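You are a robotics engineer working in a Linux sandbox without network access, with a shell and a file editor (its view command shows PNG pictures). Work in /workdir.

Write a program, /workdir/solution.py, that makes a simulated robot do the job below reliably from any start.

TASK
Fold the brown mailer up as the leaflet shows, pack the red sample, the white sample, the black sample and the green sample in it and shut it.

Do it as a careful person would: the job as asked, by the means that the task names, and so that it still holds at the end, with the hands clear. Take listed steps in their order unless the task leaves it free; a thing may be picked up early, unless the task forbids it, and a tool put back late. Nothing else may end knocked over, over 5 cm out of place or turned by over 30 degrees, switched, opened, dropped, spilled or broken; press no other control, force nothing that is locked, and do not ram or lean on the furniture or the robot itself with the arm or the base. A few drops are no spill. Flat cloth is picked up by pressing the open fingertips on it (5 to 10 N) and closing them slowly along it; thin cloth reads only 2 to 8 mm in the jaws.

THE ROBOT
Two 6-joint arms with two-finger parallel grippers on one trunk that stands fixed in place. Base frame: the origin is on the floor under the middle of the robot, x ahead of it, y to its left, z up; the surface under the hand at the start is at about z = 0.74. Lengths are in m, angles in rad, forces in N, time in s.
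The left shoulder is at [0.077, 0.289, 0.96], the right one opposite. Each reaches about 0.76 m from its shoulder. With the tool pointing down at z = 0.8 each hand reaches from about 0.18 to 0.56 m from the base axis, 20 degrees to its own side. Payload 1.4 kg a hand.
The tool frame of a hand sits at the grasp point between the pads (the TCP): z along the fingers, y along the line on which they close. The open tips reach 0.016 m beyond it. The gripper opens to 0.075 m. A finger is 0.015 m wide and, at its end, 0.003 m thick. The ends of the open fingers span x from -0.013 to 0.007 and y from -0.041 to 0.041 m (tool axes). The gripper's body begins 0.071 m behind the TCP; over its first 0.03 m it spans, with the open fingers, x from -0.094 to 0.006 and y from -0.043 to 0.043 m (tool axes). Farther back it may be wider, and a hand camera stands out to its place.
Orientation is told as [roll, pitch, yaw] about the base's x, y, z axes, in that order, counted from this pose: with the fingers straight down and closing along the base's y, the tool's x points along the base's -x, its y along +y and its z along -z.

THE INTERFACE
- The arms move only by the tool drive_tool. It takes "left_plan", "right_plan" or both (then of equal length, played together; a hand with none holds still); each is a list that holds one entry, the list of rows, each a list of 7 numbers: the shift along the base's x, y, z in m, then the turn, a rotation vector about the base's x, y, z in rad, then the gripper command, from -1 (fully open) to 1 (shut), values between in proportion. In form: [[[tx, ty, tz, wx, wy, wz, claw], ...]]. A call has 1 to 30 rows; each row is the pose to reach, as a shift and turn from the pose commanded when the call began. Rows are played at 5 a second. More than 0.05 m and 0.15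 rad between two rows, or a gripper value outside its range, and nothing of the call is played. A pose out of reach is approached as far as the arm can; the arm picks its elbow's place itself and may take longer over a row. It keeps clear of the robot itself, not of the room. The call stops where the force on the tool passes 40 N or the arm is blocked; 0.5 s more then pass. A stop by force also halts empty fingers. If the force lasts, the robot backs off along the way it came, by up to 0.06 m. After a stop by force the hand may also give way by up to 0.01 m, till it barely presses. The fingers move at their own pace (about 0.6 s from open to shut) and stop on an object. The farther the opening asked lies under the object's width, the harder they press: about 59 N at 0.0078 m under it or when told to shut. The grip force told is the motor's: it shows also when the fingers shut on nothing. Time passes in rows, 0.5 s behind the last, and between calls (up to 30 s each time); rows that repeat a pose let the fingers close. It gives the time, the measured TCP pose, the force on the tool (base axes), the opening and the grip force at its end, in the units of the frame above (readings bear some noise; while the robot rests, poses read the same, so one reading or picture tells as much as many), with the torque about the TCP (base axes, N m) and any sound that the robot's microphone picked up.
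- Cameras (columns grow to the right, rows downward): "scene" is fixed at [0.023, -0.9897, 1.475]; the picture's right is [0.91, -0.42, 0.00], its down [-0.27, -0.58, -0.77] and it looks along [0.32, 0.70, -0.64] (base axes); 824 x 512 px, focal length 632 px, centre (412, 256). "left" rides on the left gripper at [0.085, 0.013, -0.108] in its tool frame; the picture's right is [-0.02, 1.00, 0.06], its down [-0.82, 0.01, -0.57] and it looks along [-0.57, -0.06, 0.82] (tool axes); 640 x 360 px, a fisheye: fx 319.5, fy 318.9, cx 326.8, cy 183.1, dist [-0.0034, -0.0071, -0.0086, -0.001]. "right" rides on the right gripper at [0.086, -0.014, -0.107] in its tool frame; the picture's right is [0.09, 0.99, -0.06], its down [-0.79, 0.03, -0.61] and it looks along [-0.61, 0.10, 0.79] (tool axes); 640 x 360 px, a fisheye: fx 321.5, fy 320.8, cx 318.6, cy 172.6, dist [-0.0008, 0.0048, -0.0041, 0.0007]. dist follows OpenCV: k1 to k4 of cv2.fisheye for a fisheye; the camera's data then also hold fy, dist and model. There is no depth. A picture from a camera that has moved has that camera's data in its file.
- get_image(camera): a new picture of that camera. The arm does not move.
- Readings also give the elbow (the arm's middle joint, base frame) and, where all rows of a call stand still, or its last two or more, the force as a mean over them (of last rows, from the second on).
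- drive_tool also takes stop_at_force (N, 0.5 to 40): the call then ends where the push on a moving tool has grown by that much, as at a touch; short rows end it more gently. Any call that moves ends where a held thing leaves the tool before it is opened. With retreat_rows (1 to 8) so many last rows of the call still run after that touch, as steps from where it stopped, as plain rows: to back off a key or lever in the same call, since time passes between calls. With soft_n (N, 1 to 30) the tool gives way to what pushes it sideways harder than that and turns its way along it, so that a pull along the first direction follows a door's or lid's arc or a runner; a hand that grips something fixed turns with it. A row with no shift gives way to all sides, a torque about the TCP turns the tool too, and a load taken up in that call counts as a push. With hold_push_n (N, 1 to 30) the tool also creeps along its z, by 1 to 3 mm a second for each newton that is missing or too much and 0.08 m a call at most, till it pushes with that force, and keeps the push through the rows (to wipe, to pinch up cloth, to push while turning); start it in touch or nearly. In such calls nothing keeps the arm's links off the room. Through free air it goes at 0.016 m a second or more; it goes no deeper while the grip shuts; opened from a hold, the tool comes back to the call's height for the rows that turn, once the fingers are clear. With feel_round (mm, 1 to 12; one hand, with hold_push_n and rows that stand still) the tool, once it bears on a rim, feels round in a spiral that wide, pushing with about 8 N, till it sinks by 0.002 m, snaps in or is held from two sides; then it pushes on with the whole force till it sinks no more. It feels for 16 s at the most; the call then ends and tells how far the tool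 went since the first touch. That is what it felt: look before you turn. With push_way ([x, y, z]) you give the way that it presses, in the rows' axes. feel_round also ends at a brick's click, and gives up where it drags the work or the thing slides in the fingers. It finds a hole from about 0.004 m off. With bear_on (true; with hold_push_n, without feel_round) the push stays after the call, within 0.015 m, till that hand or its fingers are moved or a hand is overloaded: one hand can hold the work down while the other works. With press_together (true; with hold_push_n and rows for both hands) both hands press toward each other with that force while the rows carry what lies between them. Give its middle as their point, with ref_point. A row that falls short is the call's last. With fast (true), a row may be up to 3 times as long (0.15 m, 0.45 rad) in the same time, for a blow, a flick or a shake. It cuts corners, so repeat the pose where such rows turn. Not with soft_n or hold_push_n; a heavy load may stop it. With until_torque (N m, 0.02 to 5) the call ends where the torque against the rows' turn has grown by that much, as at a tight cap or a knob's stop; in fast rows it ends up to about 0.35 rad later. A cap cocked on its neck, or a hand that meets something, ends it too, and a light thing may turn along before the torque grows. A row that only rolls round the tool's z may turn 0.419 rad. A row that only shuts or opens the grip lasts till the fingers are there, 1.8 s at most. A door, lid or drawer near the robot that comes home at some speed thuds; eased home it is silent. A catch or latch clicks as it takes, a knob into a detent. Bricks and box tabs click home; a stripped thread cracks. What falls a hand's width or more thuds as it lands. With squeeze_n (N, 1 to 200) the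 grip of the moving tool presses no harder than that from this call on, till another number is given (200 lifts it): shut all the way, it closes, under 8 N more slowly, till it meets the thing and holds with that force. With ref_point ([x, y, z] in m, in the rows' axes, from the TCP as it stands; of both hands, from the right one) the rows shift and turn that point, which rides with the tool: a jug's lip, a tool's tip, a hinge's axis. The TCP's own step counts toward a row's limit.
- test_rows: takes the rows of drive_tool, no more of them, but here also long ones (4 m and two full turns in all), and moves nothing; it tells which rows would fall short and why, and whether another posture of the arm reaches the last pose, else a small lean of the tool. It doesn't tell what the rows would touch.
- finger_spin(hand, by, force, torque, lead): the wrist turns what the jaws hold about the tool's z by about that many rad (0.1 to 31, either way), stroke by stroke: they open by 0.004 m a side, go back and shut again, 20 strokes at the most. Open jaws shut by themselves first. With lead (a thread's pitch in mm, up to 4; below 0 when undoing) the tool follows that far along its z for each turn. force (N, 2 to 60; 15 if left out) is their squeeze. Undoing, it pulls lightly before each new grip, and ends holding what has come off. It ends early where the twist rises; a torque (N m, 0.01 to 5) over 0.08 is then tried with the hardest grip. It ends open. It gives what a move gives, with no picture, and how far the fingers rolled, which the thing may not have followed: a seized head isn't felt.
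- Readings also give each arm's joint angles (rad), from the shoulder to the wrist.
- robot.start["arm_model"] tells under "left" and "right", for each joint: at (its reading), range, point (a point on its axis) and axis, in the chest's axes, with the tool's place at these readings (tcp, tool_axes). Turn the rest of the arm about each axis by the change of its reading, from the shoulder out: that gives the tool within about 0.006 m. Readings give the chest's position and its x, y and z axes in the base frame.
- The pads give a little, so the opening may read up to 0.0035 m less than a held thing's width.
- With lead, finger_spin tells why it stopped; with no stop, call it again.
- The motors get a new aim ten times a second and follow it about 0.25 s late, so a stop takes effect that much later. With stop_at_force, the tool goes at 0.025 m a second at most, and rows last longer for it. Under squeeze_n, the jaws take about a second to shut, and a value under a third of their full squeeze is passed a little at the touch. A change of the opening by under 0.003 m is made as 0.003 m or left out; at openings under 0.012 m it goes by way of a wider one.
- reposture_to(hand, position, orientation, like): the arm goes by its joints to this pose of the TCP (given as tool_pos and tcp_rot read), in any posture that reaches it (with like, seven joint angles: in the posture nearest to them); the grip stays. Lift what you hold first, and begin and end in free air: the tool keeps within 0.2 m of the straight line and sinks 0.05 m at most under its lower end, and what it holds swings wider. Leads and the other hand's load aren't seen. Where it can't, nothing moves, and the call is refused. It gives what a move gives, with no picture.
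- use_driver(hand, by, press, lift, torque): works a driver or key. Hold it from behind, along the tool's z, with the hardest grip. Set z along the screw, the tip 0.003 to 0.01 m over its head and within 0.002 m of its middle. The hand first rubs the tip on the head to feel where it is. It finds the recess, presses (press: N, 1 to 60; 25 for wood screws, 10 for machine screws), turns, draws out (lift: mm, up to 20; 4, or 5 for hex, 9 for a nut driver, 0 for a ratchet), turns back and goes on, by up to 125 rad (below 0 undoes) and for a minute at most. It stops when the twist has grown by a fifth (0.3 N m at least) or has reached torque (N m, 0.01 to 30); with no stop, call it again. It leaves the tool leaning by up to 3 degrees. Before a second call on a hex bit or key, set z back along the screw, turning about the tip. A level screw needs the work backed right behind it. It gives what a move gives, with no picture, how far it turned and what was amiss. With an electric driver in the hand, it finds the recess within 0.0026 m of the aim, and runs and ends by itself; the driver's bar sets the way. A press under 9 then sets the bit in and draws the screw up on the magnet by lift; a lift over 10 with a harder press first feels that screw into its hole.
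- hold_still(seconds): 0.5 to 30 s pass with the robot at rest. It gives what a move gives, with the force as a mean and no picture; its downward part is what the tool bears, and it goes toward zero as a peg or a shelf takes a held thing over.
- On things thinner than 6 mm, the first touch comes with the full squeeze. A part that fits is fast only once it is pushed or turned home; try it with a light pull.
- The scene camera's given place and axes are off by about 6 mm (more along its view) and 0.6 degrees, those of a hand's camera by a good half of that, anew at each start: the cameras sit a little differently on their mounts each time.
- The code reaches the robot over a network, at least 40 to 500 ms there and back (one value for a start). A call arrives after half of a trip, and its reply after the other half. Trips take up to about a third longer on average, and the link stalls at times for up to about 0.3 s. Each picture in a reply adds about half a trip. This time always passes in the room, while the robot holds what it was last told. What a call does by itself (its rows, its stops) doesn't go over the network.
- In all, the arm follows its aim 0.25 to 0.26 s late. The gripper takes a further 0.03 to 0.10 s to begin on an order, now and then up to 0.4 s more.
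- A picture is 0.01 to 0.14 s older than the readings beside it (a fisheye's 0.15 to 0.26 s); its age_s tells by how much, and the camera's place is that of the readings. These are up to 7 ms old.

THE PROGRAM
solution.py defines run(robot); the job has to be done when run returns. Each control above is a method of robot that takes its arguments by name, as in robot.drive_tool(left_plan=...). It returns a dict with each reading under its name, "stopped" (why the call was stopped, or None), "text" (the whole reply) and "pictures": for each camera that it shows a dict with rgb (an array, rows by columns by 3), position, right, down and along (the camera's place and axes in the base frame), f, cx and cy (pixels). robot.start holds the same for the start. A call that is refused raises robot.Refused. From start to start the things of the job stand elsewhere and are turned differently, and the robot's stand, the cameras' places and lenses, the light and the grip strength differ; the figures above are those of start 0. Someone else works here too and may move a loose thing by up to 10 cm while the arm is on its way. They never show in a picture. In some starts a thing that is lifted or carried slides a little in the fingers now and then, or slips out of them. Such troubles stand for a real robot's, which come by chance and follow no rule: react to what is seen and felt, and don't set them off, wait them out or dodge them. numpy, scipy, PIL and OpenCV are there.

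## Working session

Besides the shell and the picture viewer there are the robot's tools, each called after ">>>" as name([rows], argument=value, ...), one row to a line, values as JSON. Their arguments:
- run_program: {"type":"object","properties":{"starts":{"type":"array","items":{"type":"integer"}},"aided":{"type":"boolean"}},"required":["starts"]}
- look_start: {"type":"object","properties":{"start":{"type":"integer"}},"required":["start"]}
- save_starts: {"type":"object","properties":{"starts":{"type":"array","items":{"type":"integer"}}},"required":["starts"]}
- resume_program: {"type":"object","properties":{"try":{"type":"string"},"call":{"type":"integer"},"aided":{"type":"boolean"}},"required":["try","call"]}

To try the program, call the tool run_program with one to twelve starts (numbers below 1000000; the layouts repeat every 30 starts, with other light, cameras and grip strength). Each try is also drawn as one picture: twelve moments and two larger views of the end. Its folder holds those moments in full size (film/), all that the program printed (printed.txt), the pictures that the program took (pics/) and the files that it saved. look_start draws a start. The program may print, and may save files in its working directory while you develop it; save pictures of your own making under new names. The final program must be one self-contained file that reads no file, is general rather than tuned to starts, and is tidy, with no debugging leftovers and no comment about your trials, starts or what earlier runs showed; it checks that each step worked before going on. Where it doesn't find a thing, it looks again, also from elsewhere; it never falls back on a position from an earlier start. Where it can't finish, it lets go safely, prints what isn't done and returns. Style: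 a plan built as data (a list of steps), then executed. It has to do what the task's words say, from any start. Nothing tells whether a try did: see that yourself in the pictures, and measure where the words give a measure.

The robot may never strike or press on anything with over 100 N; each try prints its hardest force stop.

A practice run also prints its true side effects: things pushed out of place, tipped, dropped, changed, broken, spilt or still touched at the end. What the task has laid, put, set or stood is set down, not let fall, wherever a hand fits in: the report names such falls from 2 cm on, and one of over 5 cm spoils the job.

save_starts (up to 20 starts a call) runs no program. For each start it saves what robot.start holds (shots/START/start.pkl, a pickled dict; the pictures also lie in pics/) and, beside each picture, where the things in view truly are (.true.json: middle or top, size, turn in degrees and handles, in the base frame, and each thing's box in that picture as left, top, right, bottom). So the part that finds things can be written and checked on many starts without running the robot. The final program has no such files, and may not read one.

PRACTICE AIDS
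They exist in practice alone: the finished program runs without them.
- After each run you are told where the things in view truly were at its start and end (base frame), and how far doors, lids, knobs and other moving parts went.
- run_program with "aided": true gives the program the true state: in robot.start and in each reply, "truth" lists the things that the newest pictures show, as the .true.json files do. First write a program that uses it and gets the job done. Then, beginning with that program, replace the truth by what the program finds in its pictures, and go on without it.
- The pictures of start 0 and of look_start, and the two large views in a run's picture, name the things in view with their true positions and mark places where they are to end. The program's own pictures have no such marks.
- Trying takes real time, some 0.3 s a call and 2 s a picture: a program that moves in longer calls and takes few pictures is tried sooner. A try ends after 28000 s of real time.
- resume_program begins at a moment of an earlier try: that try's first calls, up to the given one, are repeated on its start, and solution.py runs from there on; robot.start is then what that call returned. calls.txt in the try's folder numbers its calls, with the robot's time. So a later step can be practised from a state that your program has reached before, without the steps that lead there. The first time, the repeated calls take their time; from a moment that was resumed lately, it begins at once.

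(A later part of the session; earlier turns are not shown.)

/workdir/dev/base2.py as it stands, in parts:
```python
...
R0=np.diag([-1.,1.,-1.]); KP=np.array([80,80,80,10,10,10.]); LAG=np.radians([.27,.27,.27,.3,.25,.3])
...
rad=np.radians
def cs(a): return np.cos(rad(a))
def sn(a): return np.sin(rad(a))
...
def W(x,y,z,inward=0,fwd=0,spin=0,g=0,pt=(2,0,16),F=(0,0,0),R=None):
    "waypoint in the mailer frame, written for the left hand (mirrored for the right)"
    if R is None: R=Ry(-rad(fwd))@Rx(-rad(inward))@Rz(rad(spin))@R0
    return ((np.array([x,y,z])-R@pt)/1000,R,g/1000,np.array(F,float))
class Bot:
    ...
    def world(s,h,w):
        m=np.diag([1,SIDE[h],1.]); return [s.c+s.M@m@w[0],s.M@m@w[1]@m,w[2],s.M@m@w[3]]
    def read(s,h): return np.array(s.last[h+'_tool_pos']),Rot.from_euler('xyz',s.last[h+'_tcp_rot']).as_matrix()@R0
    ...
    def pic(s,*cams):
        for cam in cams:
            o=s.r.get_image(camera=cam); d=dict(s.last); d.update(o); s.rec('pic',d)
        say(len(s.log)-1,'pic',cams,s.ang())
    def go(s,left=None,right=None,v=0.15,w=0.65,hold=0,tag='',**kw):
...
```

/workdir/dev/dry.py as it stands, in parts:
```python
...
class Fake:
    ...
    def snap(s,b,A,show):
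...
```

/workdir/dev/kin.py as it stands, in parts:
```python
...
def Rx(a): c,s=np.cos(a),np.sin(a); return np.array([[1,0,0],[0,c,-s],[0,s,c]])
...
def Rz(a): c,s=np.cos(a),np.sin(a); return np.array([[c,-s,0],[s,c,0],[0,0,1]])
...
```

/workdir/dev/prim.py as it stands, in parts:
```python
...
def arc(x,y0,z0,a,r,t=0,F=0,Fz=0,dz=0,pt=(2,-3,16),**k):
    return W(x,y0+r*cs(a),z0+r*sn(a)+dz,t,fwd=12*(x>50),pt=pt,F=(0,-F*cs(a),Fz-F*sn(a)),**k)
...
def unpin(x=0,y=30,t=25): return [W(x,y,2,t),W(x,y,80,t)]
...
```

```bash
cd /workdir && cat dev/prim.py dev/e6.py dev/e5.py dev/mk dev/o dev/dry.py dev/model.py dev/shape.py
```

```text
OTHER={'left':'right','right':'left'}
def arc(x,y0,z0,a,r,t=0,F=0,Fz=0,dz=0,pt=(2,-3,16),**k):
    return W(x,y0+r*cs(a),z0+r*sn(a)+dz,t,fwd=12*(x>50),pt=pt,F=(0,-F*cs(a),Fz-F*sn(a)),**k)
def pin(b,h,x=0,y=30,t=25):
    b.go(**{h:[W(x,y,80,t),W(x,y,8,t),W(x,y,2,t),W(x,y,2,t,F=(0,0,-24))]},tag='pin')
def unpin(x=0,y=30,t=25): return [W(x,y,2,t),W(x,y,80,t)]
def pry(b,h,x,y0,r,top=50,F=6,g=0,rise=0):
    A=lambda *a,**k: arc(x,y0,-1.5,*a,**k)
    b.go(**{h:[A(0,r+7,5,dz=30),A(0,r+7,5,dz=6),A(0,r+6,5,Fz=-2),A(0,r+6,5,Fz=-2),A(0,r,5,F,-2.5),A(0,r,5,F,-2.5),A(0,r,5,F,-1),A(2,r,5,F)]+[A(a,r,5-.5*a,F,dz=rise*min(1,a/30)) for a in np.linspace(7,top,5)]
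       +[A(top,r+12,5-.5*top,dz=rise),A(top/2,r+16,20,g=g),A(8,r+14,45,g=g,pt=(2,g/2+3,16))]},tag='pry')
def ear(b,h,x):
    pry(b,h,x,100,60)
    A=lambda a,r=44,**k: arc(x,100,0,a,r,np.interp(a,[30,110],[45,0]),**k)
    b.go(**{h:[A(3,66),A(3,50),A(15,47)]+[A(a) for a in (35,60,85,110,135,158,174)]+[A(174,Fz=-6)]*3+[A(a) for a in (160,135,110)]+[W(x,100,46,fwd=12*(x>50)),W(x,168,45,fwd=12*(x>50))]},tag='ear')
def chain(a,d,r,x=0,t=None,lean=25,**k):
    y=103.2+63*cs(a)+6.9*cs((a+d)/2)+r*cs(d); z=63*sn(a)+6.9*sn((a+d)/2)+r*sn(d)
    return W(x,y,z,R=Rx(-rad(90-d if t is None else t))@Ry(-rad(lean))@R0,**k)
def curl(b,h,x=-15):
    pry(b,h,x,168,66,68,g=24,rise=9); lo=dict(g=24,pt=(2,12,16))
    b.go(**{h:[W(x,240,1,48,**lo),W(x,226,1,48,**lo),chain(0,15,50,x,48,5,**lo),chain(0,40,48,x,lean=15,**lo),chain(0,40,36,x,**lo),chain(0,40,36,x,g=0)]},hold=3,tag='grip')
    b.go(**{h:[chain(0,d,36,x) for d in (55,70,85,100,115,130,140)]},hold=15,tag='curl'); b.snap(0,RT=72,RI=73,RFE=88,RBE=88,LFE=88,LBE=88); b.pic('scene')
    b.go(**{h:[chain(a,d,36,x) for a,d in ((0,130),(0,115),(20,110),(40,110),(60,112),(80,118),(100,125))]},hold=5,tag='raise'); b.snap(0,RO=100,RT=12,RI=13)
    b.go(**{h:[chain(75,122,36,x),chain(50,122,36,x),chain(50,122,36,x,g=30)]},hold=2,tag='open')
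    b.go(**{h:[chain(50,122,80,x,g=30)]},tag='off')
def main(b):
    for h in ('left','right'):
        b.go(**{h:W(-90,168,90),OTHER[h]:W(0,90,110,10)})
        pin(b,OTHER[h]); ear(b,h,-90); ear(b,h,82)
        b.go(**{OTHER[h]:unpin(),h:W(0,240,100)})
    P=(-38,88,40); pin(b,'left',*P); curl(b,'right',-10)
    b.go(right=W(0,200,190),left=unpin(*P)); b.pic('right','scene')
def main(b):
    h='right'; r=66; b.c=np.array([.392,-.006,.748])
    for g,t0,k in ((0,5,.5),(0,0,.8),(75,3,.5),(75,3,1)):
        pt=(2,-3,16) if g==0 else (2,37.5,16)
        A=lambda *a,**k: arc(-10,168,-1.5,*a,pt=pt,g=g,**k); F=6
        B=lambda a,F=6:A(a,r,t0-k*a,F,dz=8*min(1,a/30))
        say('---',g,t0,k)
        b.go(right=[A(0,r+7,t0,dz=30),A(0,r+7,t0,dz=6),A(0,r+6,t0,Fz=-2),A(0,r+6,t0,Fz=-2),A(0,r,t0,F,-2.5),A(0,r,t0,F,-2.5),A(0,r,t0,F,-1),A(2,r,t0,F),B(7),B(20),B(32)],tag='32')
        for F in (5,4,3,2.5,2,1.5,1,.5):
            if b.seen.get('RI',0)<5: break
            b.go(right=B(32,F),tag=str(F))
#!/bin/bash
cd /workdir; cat dev/kin.py dev/base2.py "$@" > solution.py && python dev/dry.py
#!/bin/bash
cd /workdir; d=$(ls -dt runs/*/ | head -1); echo $d $(date +%H:%M); cat ${d}out.txt; tail -1 ${d}calls.txt | cut -c1-60; python dev/mont.py $(basename $d) ${1:-3} ${@:2}
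"dry run of solution.py on an ideal robot: reach and clearance; b.snap(**angles) draws the state"
import sys,os,numpy as np,cv2,pickle
sys.path.insert(0,'/workdir/dev'); sys.path.insert(0,'/workdir'); os.chdir('/workdir/tmp')
import solution as S, shape, model, draw
from scipy.spatial import cKDTree,ConvexHull
from functools import lru_cache
@lru_cache(None)
def hc(g):
    A=shape.hand(g); X=[shape.cloud(V/1000,.006) for V in A.values()]; return np.vstack(X),sum([[k]*len(x) for k,x in zip(A,X)],[])
def pts(h,p,R,g):
    X,n=hc(round(g*200)*5); X=[p+X@R.T]; n=list(n); q=S.ik(h,p,R)[0]; _,_,P,Ax=shape.fk(h,q,True)
    for k,a,b,r in (('j5',P[4]-Ax[4]*.03,P[4]-Ax[4]*.092,.031),('j4',P[3]-Ax[3]*.035,P[3]+Ax[3]*.035,.031),('fore',P[2],P[3],.035)):
        Y=np.vstack([shape.cyl(a,a+(b-a)*t,r,14) for t in np.linspace(.1,1,8)]); X.append(Y); n+=[k]*len(Y)
    return np.vstack(X),n
class Fake:
    def __init__(s):
        s.s={'left':[np.array([.32,.2,.95]),S.R0,.075],'right':[np.array([.32,-.2,.95]),S.R0,.075]}; s.t=0; s.start=s.out(); s.ims=[]; s.A={}
    def out(s):
        o=dict(text='',stopped=None,time_s=s.t,pictures={})
        for h,(p,R,g) in s.s.items(): o.update({h+'_tool_pos':p,h+'_tcp_rot':S.Rot.from_matrix(R@S.R0).as_euler('xyz'),h+'_opening':g,h+'_grip_force':0})
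        return o
    def get_image(s,**k): return {}
    def snap(s,b,A,show):
        s.A.update(A); M=model.solids(s.A,b.c,b.M); parts=[(V,(90,150,200)) for V in M.values()]; hits={}
        for h,col in (('left',(200,130,110)),('right',(120,170,120))):
            w=b.want[h]; parts+=[(V,col) for V in shape.arm(h,*w[:3]).values()]; X,n=pts(h,*w[:3]); n=np.array([x[:2] if x[1].isdigit() else x for x in n])
            for k,V in M.items():
                E=ConvexHull(V).equations; d=(X@E[:,:3].T+E[:,3]).max(1)
                for nn in set(n[d<.008])-{'f0','f1'}: hits[h[0]+'.'+nn+'-'+k]=round(d[n==nn].min()*1000)
        if hits: S.say('   NEAR',len(b.log)-1,*['%s %d'%kv for kv in sorted(hits.items())])
        if show: s.ims.append(np.hstack([draw.render(parts,az,el,b.c) for az,el in ((180,10),(-90,10),(150,50))]))
    def drive_tool(s,**k):
        s0=dict(s.s); P={h:k[h+'_plan'][0] for h in s.s if h+'_plan' in k}; worst=(9,); low=(9,); near=(9,)
        for i in range(len(list(P.values())[0])):
            for h in P: r=P[h][i]; s.s[h]=[s0[h][0]+r[:3],S.rv(r[3:6])@s0[h][1],(1-r[6])*.0375]
            s.t+=.2; C={h:pts(h,*S.tfk(h,S.ik(h,p,R)[0]),g) for h,(p,R,g) in s.s.items()}
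            (A,na),(B,nb)=C.values(); d,j=cKDTree(B).query(A,distance_upper_bound=.03); a=d.argmin()
            if d[a]<worst[0]: worst=(round(d[a],3),i,na[a],nb[j[a]])
            for h,(X,n) in C.items():
                z=np.where([x[:2] in('f0','f1','f2') for x in n],9,X[:,2]); a=z.argmin(); low=min(low,(round(z[a]-min(.7465,X[:,2].min()),3),i,h,n[a]))
                x=np.where(X[:,2]<.93,X[:,0],9); a=x.argmin(); near=min(near,(round(x[a],3),i,h,n[a]))
        s.t+=.7
        if worst[0]<.025: S.say('   ARMS',*worst)
        if low[0]<.012: S.say('   TABLE',*low)
        if near[0]<.17: S.say('   BODY',*near)
        return s.out()
S.KP=S.KP*1e4; f=Fake(); S.run(f); L=open('out.txt').read().split('\n'); last=''
for i,l in enumerate(L):
    bad=lambda l:l.startswith(('   ','LIMIT'))
    if (bad(l) and not (l[:7]==last[:7]==L[i+1][:7]=='LIMIT '+l[6:7])) or (bad(last) and not bad(l) and 'NEAR' not in last) or i==len(L)-2: print(l)
    last=l
if f.ims: cv2.imwrite('a.png',np.vstack(f.ims))
import numpy as np
from scipy.spatial.transform import Rotation as Rot
def both(h): return h+[(x,-y) for x,y in h[::-1]]
PANELS={'base':(None,None,None,both([(-64,103.2),(64,103.2)])),
 'F':('base',(-64,0),(-1,0),both([(-126.4,100),(-64,100)])),
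 'B':('base',(64,0),(1,0),both([(64,100),(127.2,100)])),
 'LID':('B',(127.2,0),(1,0),both([(127.2,92),(251.5,92)])),
 'TK':('LID',(251.5,0),(1,0),both([(251.5,87.5),(293,87.5),(303,83),(308,72)]))}
for s,n in ((1,'L'),(-1,'R')):
    for k,par,y,o in (('FE','F',100,[(-124.5,100),(-122,133),(-109,159.5),(-68,159.5),(-66,100)]),('BE','B',100,[(66,100),(68,159.5),(109,159.5),(122,133),(124.5,100)]),
        ('O','base',103.2,[(-64.5,103.2),(-64.5,166.2),(64.5,166.2),(64.5,103.2)]),('T',n+'O',166.2,[(-60.5,166.2),(-60.5,173.1),(60.5,173.1),(60.5,166.2)]),
        ('I',n+'T',173.1,[(-60.5,173.1),(-58,233.3),(58,233.3),(60.5,173.1)]),('W','LID',92,[(129,92),(131,103),(138.5,114),(148,124),(163,135),(182,145.7),(226.5,145.7),(244,92)])):
        PANELS[n+k]=(par,(0,s*y),(0,s),[(a,s*b) for a,b in o][::s])
def frames(A):
    T={'base':(np.eye(3),np.zeros(3))}
    for k,(par,p,n,o) in PANELS.items():
        if par:
            R=Rot.from_rotvec(np.array([n[1],-n[0],0])*np.radians(A.get(k,0))).as_matrix(); p=np.array([*p,0.])/1000; Rp,tp=T[par]; T[k]=(Rp@R,tp+Rp@(p-R@p))
    return T
def solids(A,c,M):
    return {k:(np.array([[x,y,z] for x,y in PANELS[k][3] for z in (-1.5,1.5)])/1000@R.T+t)@M.T+c for k,(R,t) in frames(A).items()}
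import numpy as np
from scipy.spatial import ConvexHull
from kin import *
def box(lo,hi): return np.array([[x,y,z] for x in (lo[0],hi[0]) for y in (lo[1],hi[1]) for z in (lo[2],hi[2])],float)
def cyl(a,b,r,n=10):
    a,b=np.array(a,float),np.array(b,float); d=(b-a)/np.linalg.norm(b-a); u=np.cross(d,[.3,.5,.81]); u/=np.linalg.norm(u); v=np.cross(d,u)
    ring=np.array([r*(np.cos(t)*u+np.sin(t)*v) for t in np.arange(n)*2*np.pi/n]); return np.r_[a+ring,b+ring]
PROF=[(7,16),(-2,16),(-13,0),(-33,-22),(-55,-39),(-75,-47),(-93,-50),(-94,-72)]
def hand(g):
    parts={}
    for s in (1,-1):
        for i in range(len(PROF)-2):
            V=[]
            for x,z in PROF[i+1:i+3]:
                t=3+(16-z)*0.2
                V+=[[xx,s*(g/2+tt),z] for xx in (x,7) for tt in (0,t)]
            parts['f%d%+d'%(i,s)]=np.array(V,float)
    parts['rail']=box((-94,-48,-85),(6,48,-71)); parts['cyl']=cyl((-44,0,-85),(-44,0,-196),29)
    parts['stalk']=box((-20,-10,-130),(80,10,-116)); parts['cam']=box((73,-26,-135),(100,26,-100))
    return parts
def arm(h,p,R,g):
    q,m=ik(h,p,R); _,_,P,Ax=fk(h,q,True); parts={k:p+V/1000@R.T for k,V in hand(g*1000).items()}
    parts['j5']=cyl(P[4]-Ax[4]*.03,P[4]-Ax[4]*.092,.031)
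    parts['j4']=cyl(P[3]-Ax[3]*.035,P[3]+Ax[3]*.035,.031)
    parts['fore']=cyl(P[2],P[3],.035); parts['upper']=cyl(P[1],P[2],.035)
    return parts
def cloud(V,step=.006):
    H=ConvexHull(V); out=[]
    for s in H.simplices:
        a,b,c=V[s]; n=int(max(np.linalg.norm(b-a),np.linalg.norm(c-a),np.linalg.norm(c-b))/step)+1
        i,j=np.meshgrid(np.arange(n+1),np.arange(n+1)); k=i+j<=n
        out.append(a+np.outer(i[k]/n,b-a)+np.outer(j[k]/n,c-a))
    X=np.vstack(out); _,k=np.unique(np.round(X/step*1.5).astype(int),axis=0,return_index=True); return X[k]
```

View /workdir/start0/pics/000_scene.png

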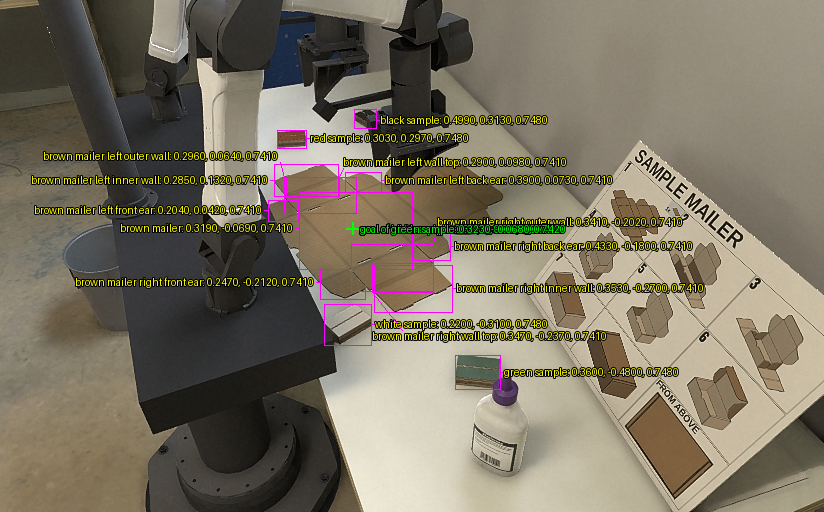

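```bash
cd /workdir && ls runs/018_start8 runs/018_start8/film && cat runs/018_start8/out.txt && cat runs/020_start8/out.txt && cat dev/mont.py dev/draw.py dev/util.py dev/flat.py
```

```text
runs/018_start8:
calls.txt
film
film.png
log.pkl
out.txt
pics
printed.txt
solution.py

runs/018_start8/film:
00_0s.png
01_10s.png
02_22s.png
03_28s.png
04_34s.png
05_46s.png
06_52s.png
07_69s.png
08_79s.png
09_81s.png
10_91s.png
11_91s.png
2 t4 pin r(-2 4 -6|0) @[0.391, -0.007, 0.748] -92.0 0
3 t10 pry l(-0 1 -0|0) LFE15
4 t16 ear l(-0 2 -1|0) LFE88
5 t22 pry l(2 2 1|0) LBE15 @[0.392, -0.007, 0.748] -92.0 0
6 t28 ear l(-0 1 -2|0) LBE88
9 t34 pin l(-1 3 -3|0) @[0.391, -0.007, 0.748] -92.0 0
10 t40 pry r(0 1 -0|0) RFE16
11 t46 ear r(0 1 -1|0) RFE88
12 t52 pry r(1 1 1|0) RBE13 @[0.392, -0.006, 0.748] -92.0 0
13 t57 ear r(-0 2 -3|0) RBE89
15 t62 pin l(-2 4 -3|0) 
17 t70 pry r(1 2 2|24) RI-1 RO1
18 t73 grip r(2 2 1|0) RI0 RO0
20 t81 curl r(1 -1 1|0) RBE88
21 pic ('scene',) 
22 t85 raise r(-1 -1 -1|0) 
23 t87 open r(-1 2 -2|30) 
24 t88 off r(-1 -1 2|30) 
27 pic ('right', 'scene') 
--- 0 5 0.5
1 t66 32 r(-3 -2 -3|0) LBE88 LFE88 RBE88 RFE88 RI10 RO8 RT11 @[0.392, -0.006, 0.748] -92.0 0
2 t66 5 r(-3 -2 -2|0) RO9
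3 t67 4 r(-1 -10 -1|0) RI0 RO0 RT0
--- 0 0 0.8
4 t71 32 r(-3 -4 -1|0) RI13 RO7 RT13
5 t72 5 r(-4 -4 -1|0) 
6 t72 4 r(-3 -3 -0|0) RI12 RO8
7 t73 3 r(-4 -2 1|0) RI11 RO10 RT11
8 t74 2.5 r(-3 -2 1|0) 
9 t75 2 r(-3 -2 2|0) RI0 RO0 RT0
--- 75 3 0.5
10 t78 32 r(-2 -3 -0|75) RI11 RO8 RT12 @[0.392, -0.005, 0.748] -92.0 0
11 t79 5 r(-2 -2 0|75) 
12 t80 4 r(-2 -2 1|75) 
13 t81 3 r(-2 -1 0|75) RI10 RO9 RT11
14 t82 2.5 r(-2 -1 1|75) RO10 RT10
15 t83 2 r(-2 -0 1|75) 
16 t83 1.5 r(-1 -1 2|74) RI0 RO0 RT0
--- 75 3 1
17 t87 32 r(-2 -5 -0|75) RBE92 RI14 RO4 RT17
18 t88 5 r(-2 -5 0|75) 
19 t89 4 r(-2 -4 1|75) RO5
20 t90 3 r(-3 -3 1|75) RO4 RT18
21 t90 2.5 r(-3 -2 1|75) RI13 RO5
22 t91 2 r(-2 -3 1|74) RI-1 RO0 RT3
import sys,glob,pickle,cv2,numpy as np
# usage: mont.py [run prefix|-] [cols] [idx...]
a=sys.argv[1:]; run=sorted(glob.glob('/workdir/runs/%s*/'%('' if not a or a[0]=='-' else a[0])))[-1]
cols=int(a[1]) if len(a)>1 else 2; idx=[int(x) for x in a[2:]]
L=pickle.load(open(run+'log.pkl','rb')); ims=[]
for i,d in enumerate(L):
    if (idx and i not in idx) or (not idx and i==0): continue
    for h,c in d['pictures'].items():
        im=c['rgb'][...,::-1]
        if h=='scene':
            dd=np.array([0.38,0,0.82])-c['position']; z=dd@c['along']; u=int(np.clip(c['cx']+c['f']*(dd@c['right'])/z-213,0,824-427)); v=int(np.clip(c['cy']+c['f']*(dd@c['down'])/z-100,0,512-240))
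            im=cv2.resize(im[v:v+240,u:u+427],(640,360),interpolation=cv2.INTER_CUBIC)
        im=np.ascontiguousarray(((im/255.)**.75*255).astype(np.uint8)); cv2.putText(im,'%d %s'%(i,h),(5,20),0,.6,(0,255,255),2); ims.append(im)
while len(ims)%cols: ims.append(ims[0]*0)
M=np.vstack([np.hstack(ims[i:i+cols]) for i in range(0,len(ims),cols)])
if M.shape[1]>1500: M=cv2.resize(M,None,fx=1500/M.shape[1],fy=1500/M.shape[1],interpolation=cv2.INTER_AREA)
cv2.imwrite('/workdir/tmp/a.png',M)
import numpy as np,cv2
from scipy.spatial import ConvexHull
def render(parts,az,el,c,W=440,H=380,scale=800):
    a,e=np.radians([az,el]); f=-np.array([np.cos(e)*np.cos(a),np.cos(e)*np.sin(a),np.sin(e)]); r=np.cross(f,[0,0,1.]); r/=np.linalg.norm(r); d=np.cross(f,r); B=np.array([r,d,f])
    im=np.full((H,W,3),245,np.uint8); Z=np.full((H,W),9e9)
    for V,col in parts:
        U=(V-c)@B.T*scale+[W/2,H*.68,0]; h=ConvexHull(U)
        for s,eq in zip(h.simplices,h.equations):
            if eq[2]>-1e-3: continue
            x0,y0=np.clip(U[s,:2].min(0).astype(int),0,[W-1,H-1]); x1,y1=np.clip(U[s,:2].max(0).astype(int)+2,1,[W,H])
            if x1<=x0 or y1<=y0: continue
            m=np.zeros((y1-y0,x1-x0),np.uint8); cv2.fillConvexPoly(m,np.round((U[s,:2]-[x0,y0])*16).astype(np.int32),1,shift=4)
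            Y,X=np.mgrid[y0:y1,x0:x1]; z=np.clip(-(eq[0]*X+eq[1]*Y+eq[3])/eq[2],U[s,2].min(),U[s,2].max()); k=(m>0)&(z<Z[y0:y1,x0:x1]); Z[y0:y1,x0:x1][k]=z[k]
            im[y0:y1,x0:x1][k]=np.array(col)*(.55+.45*max(0,eq[:3]@[.35,-.6,-.72]))
    return im
import json,numpy as np,pickle,cv2
def proj(cam,P):
    P=np.asarray(P,float); d=P-np.asarray(cam['position'])
    x=d@np.asarray(cam['right']); y=d@np.asarray(cam['down']); z=d@np.asarray(cam['along'])
    if cam.get('model')=='fisheye':
        r=np.hypot(x,y)+1e-12; th=np.arctan2(r,z); k=cam['dist']
        td=th*(1+k[0]*th**2+k[1]*th**4+k[2]*th**6+k[3]*th**8)
        return np.stack([cam['cx']+cam['f']*td*x/r,cam['cy']+cam['fy']*td*y/r],-1)
    return np.stack([cam['cx']+cam['f']*x/z,cam['cy']+cam['f']*y/z],-1)
def truth(s):
    T={}
    for c in ['scene','left','right']:
        for t in json.load(open(f'/workdir/shots/{s}/pics/000_{c}.true.json'))['things']: T[t['name']]=t
    return T
def pose(s):
    T=truth(s); m=T['brown mailer']; c=np.array(m['centre'])
    try:
        u=np.array(T['brown mailer left inner wall']['centre'])-np.array(T['brown mailer right inner wall']['centre'])
    except KeyError: 
        a=np.radians(m['yaw']+180); u=np.array([np.cos(a),np.sin(a),0])
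    u[2]=0;u/=np.linalg.norm(u); R=np.array([np.cross(u,[0,0,1]),u,[0,0,1]]).T
    return c,R
def start(s): return pickle.load(open(f'/workdir/shots/{s}/start.pkl','rb'))
import numpy as np,cv2
from scipy.ndimage import map_coordinates
from scipy.spatial.transform import Rotation as Rot
from scipy.optimize import least_squares
from util import proj
HALF=[(-126.4,10),(-126.4,100),(-124.5,100),(-121.5,133),(-110,160),(-68,160),(-64.5,160),(-64.5,166),(-60.5,166),(-58.5,233),(-45,233),(-45,236),(-22,236),(-22,233),(22,233),(22,236),(45,236),(45,233),(58.5,233),(60.5,166),(64.5,166),(64.5,160),(68,160),(110,160),(121.5,133),(124.5,100),(127,100),(129,92),(131,103),(138.5,114),(148,124),(163,135),(182,145.7),(226.5,145.7),(244,92),(251.5,92),(251.5,88),(293,87),(303,83),(308,72)]
OUT=np.array(HALF+[(x,-y) for x,y in HALF[::-1]])/1000
def samples(step=0.005):
    P=[];N=[];I=[]
    for i in range(len(OUT)-1):
        a,b=OUT[i],OUT[i+1]; L=np.linalg.norm(b-a)
        if L<0.012: continue
        n=max(1,int((L-0.006)/step)); t=(b-a)/L
        for u in np.linspace(0.004,L-0.004,n): P.append(a+t*u); N.append([-t[1],t[0]]); I.append(i)
    return np.c_[np.array(P),np.zeros(len(P))],np.c_[np.array(N),np.zeros(len(P))],np.array(I)
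P0,N0,I0=samples()
def camR(cam): return np.array([cam['right'],cam['down'],cam['along']]).T
def moved(cam,x):
    c=dict(cam); R=Rot.from_rotvec(x[3:]).as_matrix()@camR(cam); c['position']=cam['position']+x[:3]; c['right'],c['down'],c['along']=R.T; return c
def feat(rgb):
    f=cv2.GaussianBlur(rgb.astype(np.float32),(0,0),0.8)+4
    return np.log(f[...,0]/f[...,2]),f
def fit(cam,c,R,prior=(0.02,0.1)):
    br,f=feat(cam['rgb']); x=np.zeros(6); lum=f.mean(2)
    P=c+P0@R.T; N=N0@R.T
    for rng in (40,30,20,10,5,3,3):
        cm=moved(cam,x); facing=((cm['position']-P)*N).sum(1)>0
        Q=P+np.where(facing,-.0015,.0015)[:,None]*R[:,2]
        u=proj(cm,Q); t=proj(cm,Q+np.cross(N,R[:,2])*1e-3)-u; n=np.c_[-t[:,1],t[:,0]]; n/=np.linalg.norm(n,axis=1)[:,None]
        n*=np.sign(((proj(cm,Q+N*1e-3)-u)*n).sum(1))[:,None]
        s=np.arange(-rng-5,rng+5.01,.5); U=u[:,None]+n[:,None]*s[None,:,None]
        g=lambda im: map_coordinates(im,[U[...,1],U[...,0]],order=1,cval=np.nan)
        B=g(f[...,2]); C=g(br)
        dB=(B[:,11:-9]-B[:,9:-11]); dC=C[:,2:-18]-C[:,18:-2]
        sc=np.nan_to_num(dB*(dC>0.25)*(B[:,18:-2]>B[:,2:-18]*1.3)); k=sc.argmax(1); ar=np.arange(len(k)); ok=(sc[ar,k]>4)&(k>0)&(k<sc.shape[1]-1)
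        k=np.clip(k,1,sc.shape[1]-2); a,b_,c_=dB[ar,k-1],dB[ar,k],dB[ar,k+1]
        d=s[10:-10][k]+np.nan_to_num(np.clip(.25*(a-c_)/(a-2*b_+c_-1e-6),-.5,.5)); tg=u+n*d[:,None]
        if ok.sum()<15: return None
        res=lambda x: np.r_[((proj(moved(cam,x),Q[ok])-tg[ok])*n[ok]).sum(1),x[:3]/prior[0]*rng/3,x[3:]/prior[1]]
        sol=least_squares(res,x,loss='cauchy',f_scale=rng/6,x_scale=[.001]*3+[.003]*3); x=sol.x
    r=((proj(moved(cam,x),Q)-tg)*n).sum(1); scale=((proj(cm,Q+N*1e-3)-u)*n).sum(1)
    return dict(x=x,ok=ok,r=r,mm=-r/scale,scale=scale,cam=moved(cam,x),sd=np.sqrt(np.diag(np.linalg.inv(sol.jac.T@sol.jac)))*0.5)
```

```bash
cd /workdir && cat > dev/e5.py <<'E'
def main(b):
    h='right'; r=66; b.c=np.array([.392,-.006,.748]); g=75; t0=3; k=.6; pt=(2,37.5,16)
    A=lambda *a,**k: arc(-30,168,-1.5,*a,pt=pt,g=g,**k); F=6
    B=lambda a,F=6:A(a,r,t0-k*a,F,dz=8*min(1,a/30))
    b.go(right=[A(0,r+7,t0,dz=80),A(0,r+7,t0,dz=6),A(0,r+6,t0,Fz=-2),A(0,r+6,t0,Fz=-2),A(0,r,t0,F,-2.5),A(0,r,t0,F,-2.5),A(0,r,t0,F,-1),A(2,r,t0,F),B(7),B(20),B(32)],tag='32')
    for a in (40,48,56): b.go(right=B(a),tag=str(a))
    b.go(right=[A(56,r+14,t0-k*56,dz=8),A(40,r+30,0,dz=40)],tag='off')
    x=-90; A=lambda a,r=44,**k: arc(x,100,0,a,r,0,**k)
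    for top,T in ((135,2),(174,1),(174,2)):
        b.go(right=[W(x,135,90),A(60)]+[A(a) for a in np.linspace(85,top,5)],tag='ear')
        for i in range(T): b.r.hold_still(seconds=30)
        b.go(right=[A(a) for a in np.linspace(top,70,5)],tag='rest')
E
dev/mk dev/prim.py dev/e5.py
```

```text
Traceback (most recent call last):
  File "/workdir/dev/dry.py", line 47, in <module>
    S.KP=S.KP*1e4; f=Fake(); S.run(f); L=open('out.txt').read().split('\n'); last=''
                             ~~~~~^^^
  File "/workdir/solution.py", line 121, in run
    try: main(b)
         ~~~~^^^
  File "/workdir/solution.py", line 157, in main
    for i in range(T): b.r.hold_still(seconds=30)
                       ^^^^^^^^^^^^^^
AttributeError: 'Fake' object has no attribute 'hold_still'
```

>>> resume_program(try="018_start8", call=15, aided=true)

```text
start 8: the program ran to its end; ended at 236 s after 16 calls; force stops 0; side effects: sample box is still touched; picture: runs/021_start8/film.png
truly, at the start (base frame, m): brown mailer middle [0.391, -0.007, 0.748], turned -92.0 degrees; red sample middle [0.28, 0.346, 0.756], turned 0.0 degrees; brown mailer inside top [0.395, -0.007, 0.75], turned -92.0 degrees; white sample middle [0.41, -0.377, 0.756], turned -148.0 degrees; black sample middle [0.283, -0.264, 0.756], turned 177.0 degrees; green sample middle [0.507, 0.285, 0.756], turned -67.0 degrees; brown mailer left front ear middle [0.302, 0.125, 0.748], turned to -0.0 degrees (shut 90.0, open 0.0); brown mailer right front ear middle [0.293, -0.132, 0.748], turned to -0.0 degrees (shut 90.0, open 0.0); brown mailer right outer wall middle [0.387, -0.142, 0.748], turned to 0.0 degrees (shut 90.0, open 0.0); brown mailer right wall top middle [0.386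, -0.176, 0.748], turned to 0.0 degrees (shut 90.0, open 0.0); brown mailer left outer wall middle [0.396, 0.128, 0.748], turned to 0.0 degrees (shut 90.0, open 0.0); brown mailer left wall top middle [0.397, 0.163, 0.748], turned to 0.0 degrees (shut 90.0, open 0.0); brown mailer right inner wall middle [0.385, -0.211, 0.748], turned to 0.0 degrees (shut 90.0, open 0.0); brown mailer left inner wall middle [0.398, 0.197, 0.748], turned to 0.0 degrees (shut 90.0, open 0.0); brown mailer front wall middle [0.296, -0.003, 0.748], turned to 0.0 degrees (shut 90.0, open 0.0); brown mailer right back ear middle [0.481, -0.138, 0.748], turned to 0.0 degrees (shut 90.0, open 0.0)
truly, at the end (base frame, m): brown mailer middle [0.392, -0.006, 0.748], turned -92.0 degrees; red sample middle [0.28, 0.346, 0.756], turned 0.0 degrees; brown mailer inside top [0.396, -0.006, 0.75], turned -92.0 degrees; white sample middle [0.41, -0.377, 0.756], turned -148.0 degrees; black sample middle [0.283, -0.264, 0.756], turned 177.0 degrees; green sample middle [0.507, 0.285, 0.756], turned -67.0 degrees; brown mailer right front ear middle [0.295, -0.097, 0.777], turned to 100.4 degrees (shut 90.0, open 0.0); brown mailer left outer wall middle [0.397, 0.129, 0.748], turned to 0.0 degrees (shut 90.0, open 0.0); brown mailer left front ear middle [0.301, 0.098, 0.777], turned to 88.4 degrees (shut 90.0, open 0.0); brown mailer left wall top middle [0.398, 0.164, 0.748], turned to -0.0 degrees (shut 90.0, open 0.0); brown mailer right outer wall middle [0.387, -0.141, 0.748], turned to -0.0 degrees (shut 90.0, open 0.0); brown mailer left inner wall middle [0.399, 0.198, 0.748], turned to -0.0 degrees (shut 90.0, open 0.0); brown mailer front wall middle [0.297, -0.002, 0.748], turned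 to 0.0 degrees (shut 90.0, open 0.0); brown mailer right wall top middle [0.386, -0.175, 0.749], turned to 16.4 degrees (shut 90.0, open 0.0); brown mailer left back ear middle [0.49, 0.092, 0.777], turned to 88.3 degrees (shut 90.0, open 0.0); brown mailer right inner wall middle [0.385, -0.208, 0.759], turned to 1.0 degrees (shut 90.0, open 0.0)
truly, parts that move: brown mailer left front ear turns from 90 (shut) to 0 (open) degrees: -0 at the start, -0 to 88.4 on the way, 88.4 at the end; brown mailer right front ear turns from 90 (shut) to 0 (open) degrees: -0 at the start, -0 to 168.5 on the way, 100.4 at the end; brown mailer right outer wall turns from 90 (shut) to 0 (open) degrees: 0 at the start, 0 to 7 on the way, -0 at the end; brown mailer right wall top turns from 90 (shut) to 0 (open) degrees: 0 at the start, 0 to 43.7 on the way, 16.4 at the end; brown mailer left outer wall turns from 90 (shut) to 0 (open) degrees: 0 at the start, 0 to 0 on the way, 0 at the end; brown mailer left wall top turns from 90 (shut) to 0 (open) degrees: 0 at the start, 0 to 0 on the way, -0 at the end; brown mailer right inner wall turns from 90 (shut) to 0 (open) degrees: 0 at the start, 0 to 15.5 on the way, 1 at the end; brown mailer left inner wall turns from 90 (shut) to 0 (open) degrees: 0 at the start, 0 to 0 on the way, -0 at the end
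```

```bash
cd /workdir && d=$(ls -dt runs/*/ | head -1); echo $d; cat ${d}out.txt
```

```text
runs/021_start8/
1 t66 32 r(-3 -0 0|75) LBE88 LFE88 RBE88 RFE88 RI13 RO6 RT14 @[0.392, -0.006, 0.748] -92.0 0
2 t67 40 r(-3 1 -1|75) RI15 RO7 RT17
3 t68 48 r(-3 -1 -2|75) RI16 RO3 RT31
4 t69 56 r(-3 -3 -3|75) RO0 RT44
5 t70 off r(-0 2 2|75) RI1 RT16
6 t73 ear r(-2 -1 3|0) RFE132
7 t136 rest r(-2 0 2|0) RFE89
8 t138 ear r(-1 -0 5|0) RFE168
9 t171 rest r(-1 1 1|0) RFE100
10 t173 ear r(-0 -1 5|0) RFE168
11 t236 rest r(-2 1 2|0) RFE100
```

```bash
cd /workdir
cut -c1-90 runs/021_start8/calls.txt | sed -n '1,3p;14,24p'
sed -i 's/    def get_image(s,\*\*k): return {}/    def get_image(s,**k): return {}\n    def hold_still(s,seconds): s.t+=seconds; return s.out()/' dev/dry.py
cat >> dev/prim.py <<'E'
def pry2(b,h,x=-30,y0=168,r=66,top=56):
    A=lambda *a,**k: arc(x,y0,-1.5,*a,pt=(2,37.5,16),g=75,**k); F=6; t0=3; k=.6
    B=lambda a:A(a,r,t0-k*a,F,dz=8*min(1,a/30))
    b.go(**{h:[A(0,r+7,t0,dz=80),A(0,r+7,t0,dz=6),A(0,r+6,t0,Fz=-2),A(0,r+6,t0,Fz=-2),A(0,r,t0,F,-2.5),A(0,r,t0,F,-2.5),A(0,r,t0,F,-1),A(2,r,t0,F)]+[B(a) for a in np.linspace(7,top,5)]+[A(top,r+14,t0-k*top,dz=8),A(40,r+30,0,dz=40)]},tag='pry2')
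def rail(side,a,lift=0,F=0,Fz=0,l=24,t=42,g=75):
    "side -1 front, +1 back: the slanted edge of that side's finger on the ear, wall at angle a"
    hh=58.7+lift; u=hh*cs(a)-l*sn(a); z=hh*sn(a)+l*cs(a); R=Rx(-rad(t))@Rz(rad(90))@R0
    return W(side*(64+u),100,z,R=R,g=g,pt=(-20,-side*(g/2+3),-8),F=(-side*F*cs(a),0,Fz-F*sn(a)))
E
cat > dev/e5.py <<'E'
def main(b):
    b.c=np.array([.392,-.006,.748]); b.snap(0,RFE=88,RBE=88,LFE=88,LBE=88,RT=16)
    if type(b.r).__name__=='Fake': b.go(left=W(-38,88,2,40))
    b.want['left']=b.world('left',W(-38,88,2,40))
    b.go(left=unpin(-38,88,40)); P=(-15,10,25)
    b.go(left=[W(-15,10,z,25,25,F=(0,0,F)) for z,F in ((80,0),(8,0),(2,0),(2,-24))],tag='pin')
    b.go(right=[W(60,150,120,20,spin=90,g=75),W(95,100,90,42,spin=90,g=75),rail(1,0,10)],tag='at'); b.snap(1)
    b.go(right=[rail(1,a,F=5) for a in (0,15,30,45)],tag='45'); b.snap(0,B=45)
    b.go(right=[rail(1,a,F=5) for a in (60,75,90)]+[rail(1,92,F=10)],hold=20,tag='90'); b.snap(1,B=90); b.pic('scene')
    b.go(right=[rail(1,a,lift=3) for a in (80,65,50)]+[rail(1,50,25),W(-95,100,90,42,spin=90,g=75),rail(-1,0,10)],tag='rel'); b.snap(0,B=48)
    b.go(right=[rail(-1,a,F=5) for a in (0,15,30,45,60,75,90)]+[rail(-1,91,F=12)],tag='front'); b.snap(0,F=90)
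    b.go(left=[W(-15,10,2,25,25),W(-15,10,90,25,25),W(0,100,120,30,spin=45,g=75),rail(1,65,22),rail(1,48,5)],tag='over'); b.snap(0); b.pic('scene')
    b.go(left=[rail(1,a,F=8) for a in (48,60,75,88)]+[rail(1,90,F=18)],tag='both'); b.snap(1,B=90); b.pic('scene')
    b.go(right=[rail(-1,90),rail(-1,90,30)],tag='free'); b.pic('scene')
E
dev/mk dev/prim.py dev/e5.py
```

```text
1 1.6 s drive_tool
2 4.4 s drive_tool
3 10.4 s drive_tool
14 59.4 s drive_tool
15 62.2 s drive_tool
16 66.3 s drive_tool
17 67.1 s drive_tool
18 67.9 s drive_tool
19 68.7 s drive_tool
20 70.5 s drive_tool
21 73.3 s drive_tool
22 103.9 s hold_still
23 134.5 s hold_still
24 136.1 s drive_tool
   TABLE 0.005 19 right f4+1
4 t12 at r(-2 -2 -3|75) 
   NEAR 4 r.f4-RI 0 r.f4-RT 6 r.f5-RI 0 r.f5-RT 7
   TABLE 0.009 0 right f4-1
5 t13 45 r(-1 -1 1|75) 
   NEAR 5 r.f2-RBE 8
   NEAR 6 r.f5-RW 7
LIMIT right [297.1 -82.5 779.4] [ 17.2  29.7 148.7 -16.  -40.2 119.2] 0.04 -0.03
   TABLE 0.007 13 right f4+1
8 t22 rel r(-1 -1 -2|75) 
   NEAR 8 r.f4-RI 0 r.f4-RT 6 r.f5-RI 0 r.f5-RT 7
   TABLE 0.007 0 right f4+1
9 t25 front r(1 1 -0|75) 
   NEAR 9 l.rail-LFE 4 r.f2-RBE 2
   NEAR 10 r.f2-RBE 2
   NEAR 12 l.f5-LW 5 r.f3-RW 8 r.f4-RW 7 r.f5-RW 3
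15 pic ('scene',) 
```

View /workdir/tmp/a.png

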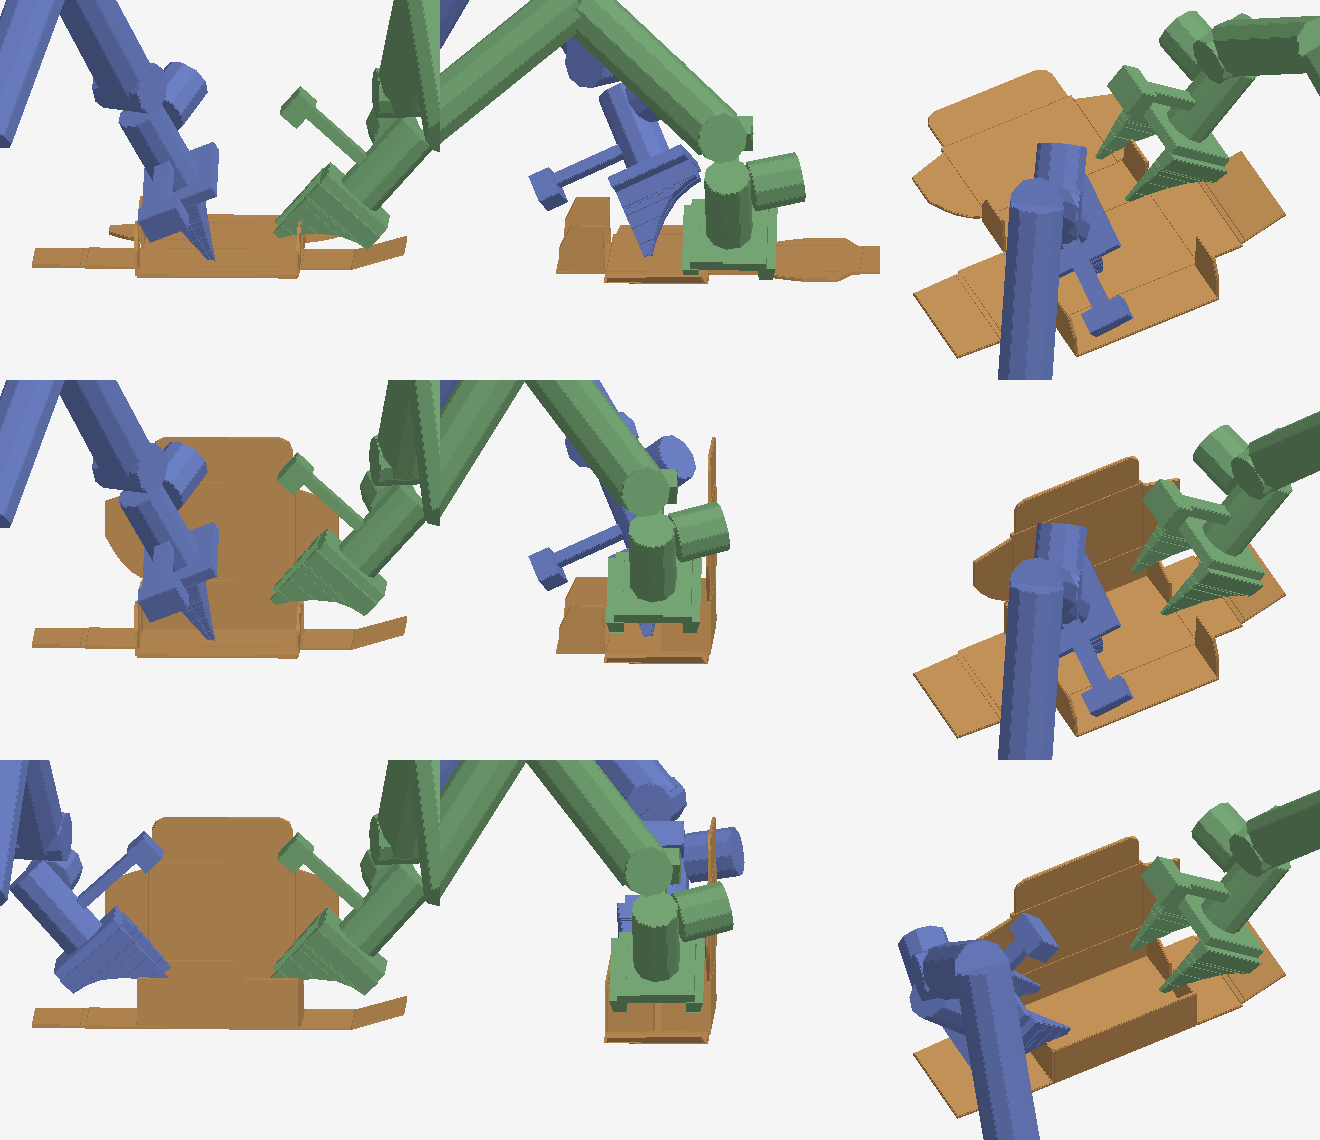

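```bash
cd /workdir && python - <<'E'
s=open('dev/prim.py').read()
s=s[:s.index('def rail')]+'''def rail(side,a,lift=0,F=0,Fz=0,l=25,g=None):
    "side -1 front, +1 back: the slanted edge of that side's finger on the ear, wall at angle a"
    if g is None: g=75*(side>0)
    hh=58.6+lift; u=hh*cs(a)-l*sn(a); z=hh*sn(a)+l*cs(a); R=Rx(-rad(np.interp(a,[0,45],[30,42])))@Rz(rad(90 if side>0 else 80))@R0
    return W(side*(64+u),100,z,R=R,g=g,pt=(-16,-side*(g/2+np.interp(a,[0,70],[6,3])),-3.3),F=(-side*F*cs(a),0,Fz-F*sn(a)))
'''
open('dev/prim.py','w').write(s)
s=open('dev/e5.py').read()
s=s.replace("W(-95,100,90,42,spin=90,g=75)","W(-115,90,90,30,spin=80)").replace("W(95,100,90,42","W(95,90,90,30")
open('dev/e5.py','w').write(s)
E
dev/mk dev/prim.py dev/e5.py
```

```text
   NEAR 4 r.f2-RBE 8
   NEAR 6 r.f5-RW 8
   NEAR 8 r.f2-RFE 1 r.f3-RFE 6
   NEAR 9 l.rail-LFE 4
   NEAR 12 l.f5-LW 6
15 pic ('scene',) 
```

>>> resume_program(try="021_start8", call=20, aided=true)

```text
start 8: the program ran to its end; ended at 101 s after 14 calls; force stops 2, the hardest at 76 N; side effects: sample box left back ear is still touched; picture: runs/022_start8/film.png
truly, at the start (base frame, m): brown mailer middle [0.391, -0.007, 0.748], turned -92.0 degrees; red sample middle [0.28, 0.346, 0.756], turned 0.0 degrees; brown mailer inside top [0.395, -0.007, 0.75], turned -92.0 degrees; white sample middle [0.41, -0.377, 0.756], turned -148.0 degrees; black sample middle [0.283, -0.264, 0.756], turned 177.0 degrees; green sample middle [0.507, 0.285, 0.756], turned -67.0 degrees; brown mailer left front ear middle [0.302, 0.125, 0.748], turned to -0.0 degrees (shut 90.0, open 0.0); brown mailer right front ear middle [0.293, -0.132, 0.748], turned to -0.0 degrees (shut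 90.0, open 0.0); brown mailer right outer wall middle [0.387, -0.142, 0.748], turned to 0.0 degrees (shut 90.0, open 0.0); brown mailer right wall top middle [0.386, -0.176, 0.748], turned to 0.0 degrees (shut 90.0, open 0.0); brown mailer left outer wall middle [0.396, 0.128, 0.748], turned to 0.0 degrees (shut 90.0, open 0.0); brown mailer left wall top middle [0.397, 0.163, 0.748], turned to 0.0 degrees (shut 90.0, open 0.0); brown mailer right inner wall middle [0.385, -0.211, 0.748], turned to 0.0 degrees (shut 90.0, open 0.0); brown mailer left inner wall middle [0.398, 0.197, 0.748], turned to 0.0 degrees (shut 90.0, open 0.0); brown mailer front wall middle [0.296, -0.003, 0.748], turned to 0.0 degrees (shut 90.0, open 0.0); brown mailer right back ear middle [0.481, -0.138, 0.748], turned to 0.0 degrees (shut 90.0, open 0.0)
truly, at the end (base frame, m): brown mailer middle [0.307, 0.09, 0.748], turned -109.0 degrees; red sample middle [0.28, 0.346, 0.756], turned 0.0 degrees; brown mailer inside top [0.311, 0.089, 0.75], turned -109.0 degrees; white sample middle [0.41, -0.377, 0.756], turned -148.0 degrees; black sample middle [0.283, -0.264, 0.756], turned 177.0 degrees; green sample middle [0.507, 0.285, 0.756], turned -67.0 degrees; brown mailer back wall middle [0.398, 0.059, 0.748], turned to -0.0 degrees (shut 90.0, open 0.0); brown mailer left back ear middle [0.42, 0.128, 0.754], turned to 167.9 degrees (shut 90.0, open 0.0); brown mailer right back ear middle [0.361, -0.043, 0.776], turned to 71.8 degrees (shut 90.0, open 0.0); brown mailer lid middle [0.487, 0.029, 0.748], turned to 0.1 degrees (shut 90.0, open 0.0); brown mailer left outer wall middle [0.351, 0.218, 0.748], turned to 0.0 degrees (shut 90.0, open 0.0); brown mailer right wall top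 middle [0.253, -0.071, 0.749], turned to 16.3 degrees (shut 90.0, open 0.0); brown mailer right inner wall middle [0.242, -0.102, 0.759], turned to 1.0 degrees (shut 90.0, open 0.0); brown mailer right lid wing middle [0.451, -0.081, 0.748], turned to 0.0 degrees (shut 90.0, open 0.0); brown mailer right outer wall middle [0.264, -0.038, 0.748], turned to 0.0 degrees (shut 90.0, open 0.0); brown mailer left lid wing middle [0.525, 0.138, 0.748], turned to 0.1 degrees (shut 90.0, open 0.0)
truly, parts that move: brown mailer left front ear turns from 90 (shut) to 0 (open) degrees: -0 at the start, -0 to 88.4 on the way, 88.1 at the end; brown mailer right front ear turns from 90 (shut) to 0 (open) degrees: -0 at the start, -0 to 88.4 on the way, 87.8 at the end; brown mailer right outer wall turns from 90 (shut) to 0 (open) degrees: 0 at the start, 0 to 7 on the way, 0 at the end; brown mailer right wall top turns from 90 (shut) to 0 (open) degrees: 0 at the start, 0 to 43.7 on the way, 16.3 at the end; brown mailer left outer wall turns from 90 (shut) to 0 (open) degrees: 0 at the start, 0 to 0 on the way, 0 at the end; brown mailer left wall top turns from 90 (shut) to 0 (open) degrees: 0 at the start, 0 to 0 on the way, 0 at the end; brown mailer right inner wall turns from 90 (shut) to 0 (open) degrees: 0 at the start, 0 to 15.5 on the way, 1 at the end; brown mailer left inner wall turns from 90 (shut) to 0 (open) degrees: 0 at the start, 0 to 0 on the way, 0 at the end
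```

```bash
cd /workdir && dev/o 2
```

```text
runs/022_start8/ 06:33
   NOTE ['stops so far: 1, the hardest at 46 N', 'stopped in row 8 (left hand): the force on the tool passed its limit at 46 N (the readings are from after the stop); the commanded pose is now the measured one']
   STOPPED pin stopped in row 8 (left hand): the force on the tool passed its limit at 46 N (the readings are from after the stop); the commanded pose is now the measured one
2 t74 pin l(-0 -0 0|0) LBE88 LFE88 RFE88 RI1 RT16 @[0.39, 0.009, 0.748] -93.0 0
   NOTE ['stops so far: 1, the hardest at 46 N']
3 t78 at r(-1 -2 -0|75) RBE88
   NOTE ['stops so far: 1, the hardest at 46 N']
4 t80 45 r(-30 8 -24|75) RBE86 @[0.35, 0.027, 0.748] -106.0 0
   NOTE ['stops so far: 1, the hardest at 46 N']
5 t85 90 r(-12 20 -35|75) RBE67 @[0.334, 0.032, 0.748] -111.0 0
6 pic ('scene',) 
   NOTE ['stops so far: 1, the hardest at 46 N']
7 t89 rel r(-1 -0 0|0) RBE72 @[0.336, 0.031, 0.748] -111.0 0
   NOTE ['stops so far: 1, the hardest at 46 N']
8 t91 front r(-22 28 -44|0) 
   NOTE ['stops so far: 1, the hardest at 46 N']
9 t97 over l(3 -2 2|74) LBE89 @[0.345, 0.018, 0.748] -111.0 0
10 pic ('scene',) 
   NOTE ['stops so far: 2, the hardest at 76 N', 'stopped in row 7 (left hand): the force on the tool passed its limit at 76 N (the readings are from after the stop); the commanded pose is now the measured one']
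   STOPPED both stopped in row 7 (left hand): the force on the tool passed its limit at 76 N (the readings are from after the stop); the commanded pose is now the measured one
11 t99 both l(0 0 0|74) LBE168 @[0.307, 0.09, 0.748] -109.0 0
12 pic ('scene',) 
   NOTE ['stops so far: 2, the hardest at 76 N']
13 t100 free r(1 1 2|0) 
14 pic ('scene',) 
34 100.6 s get_image
```

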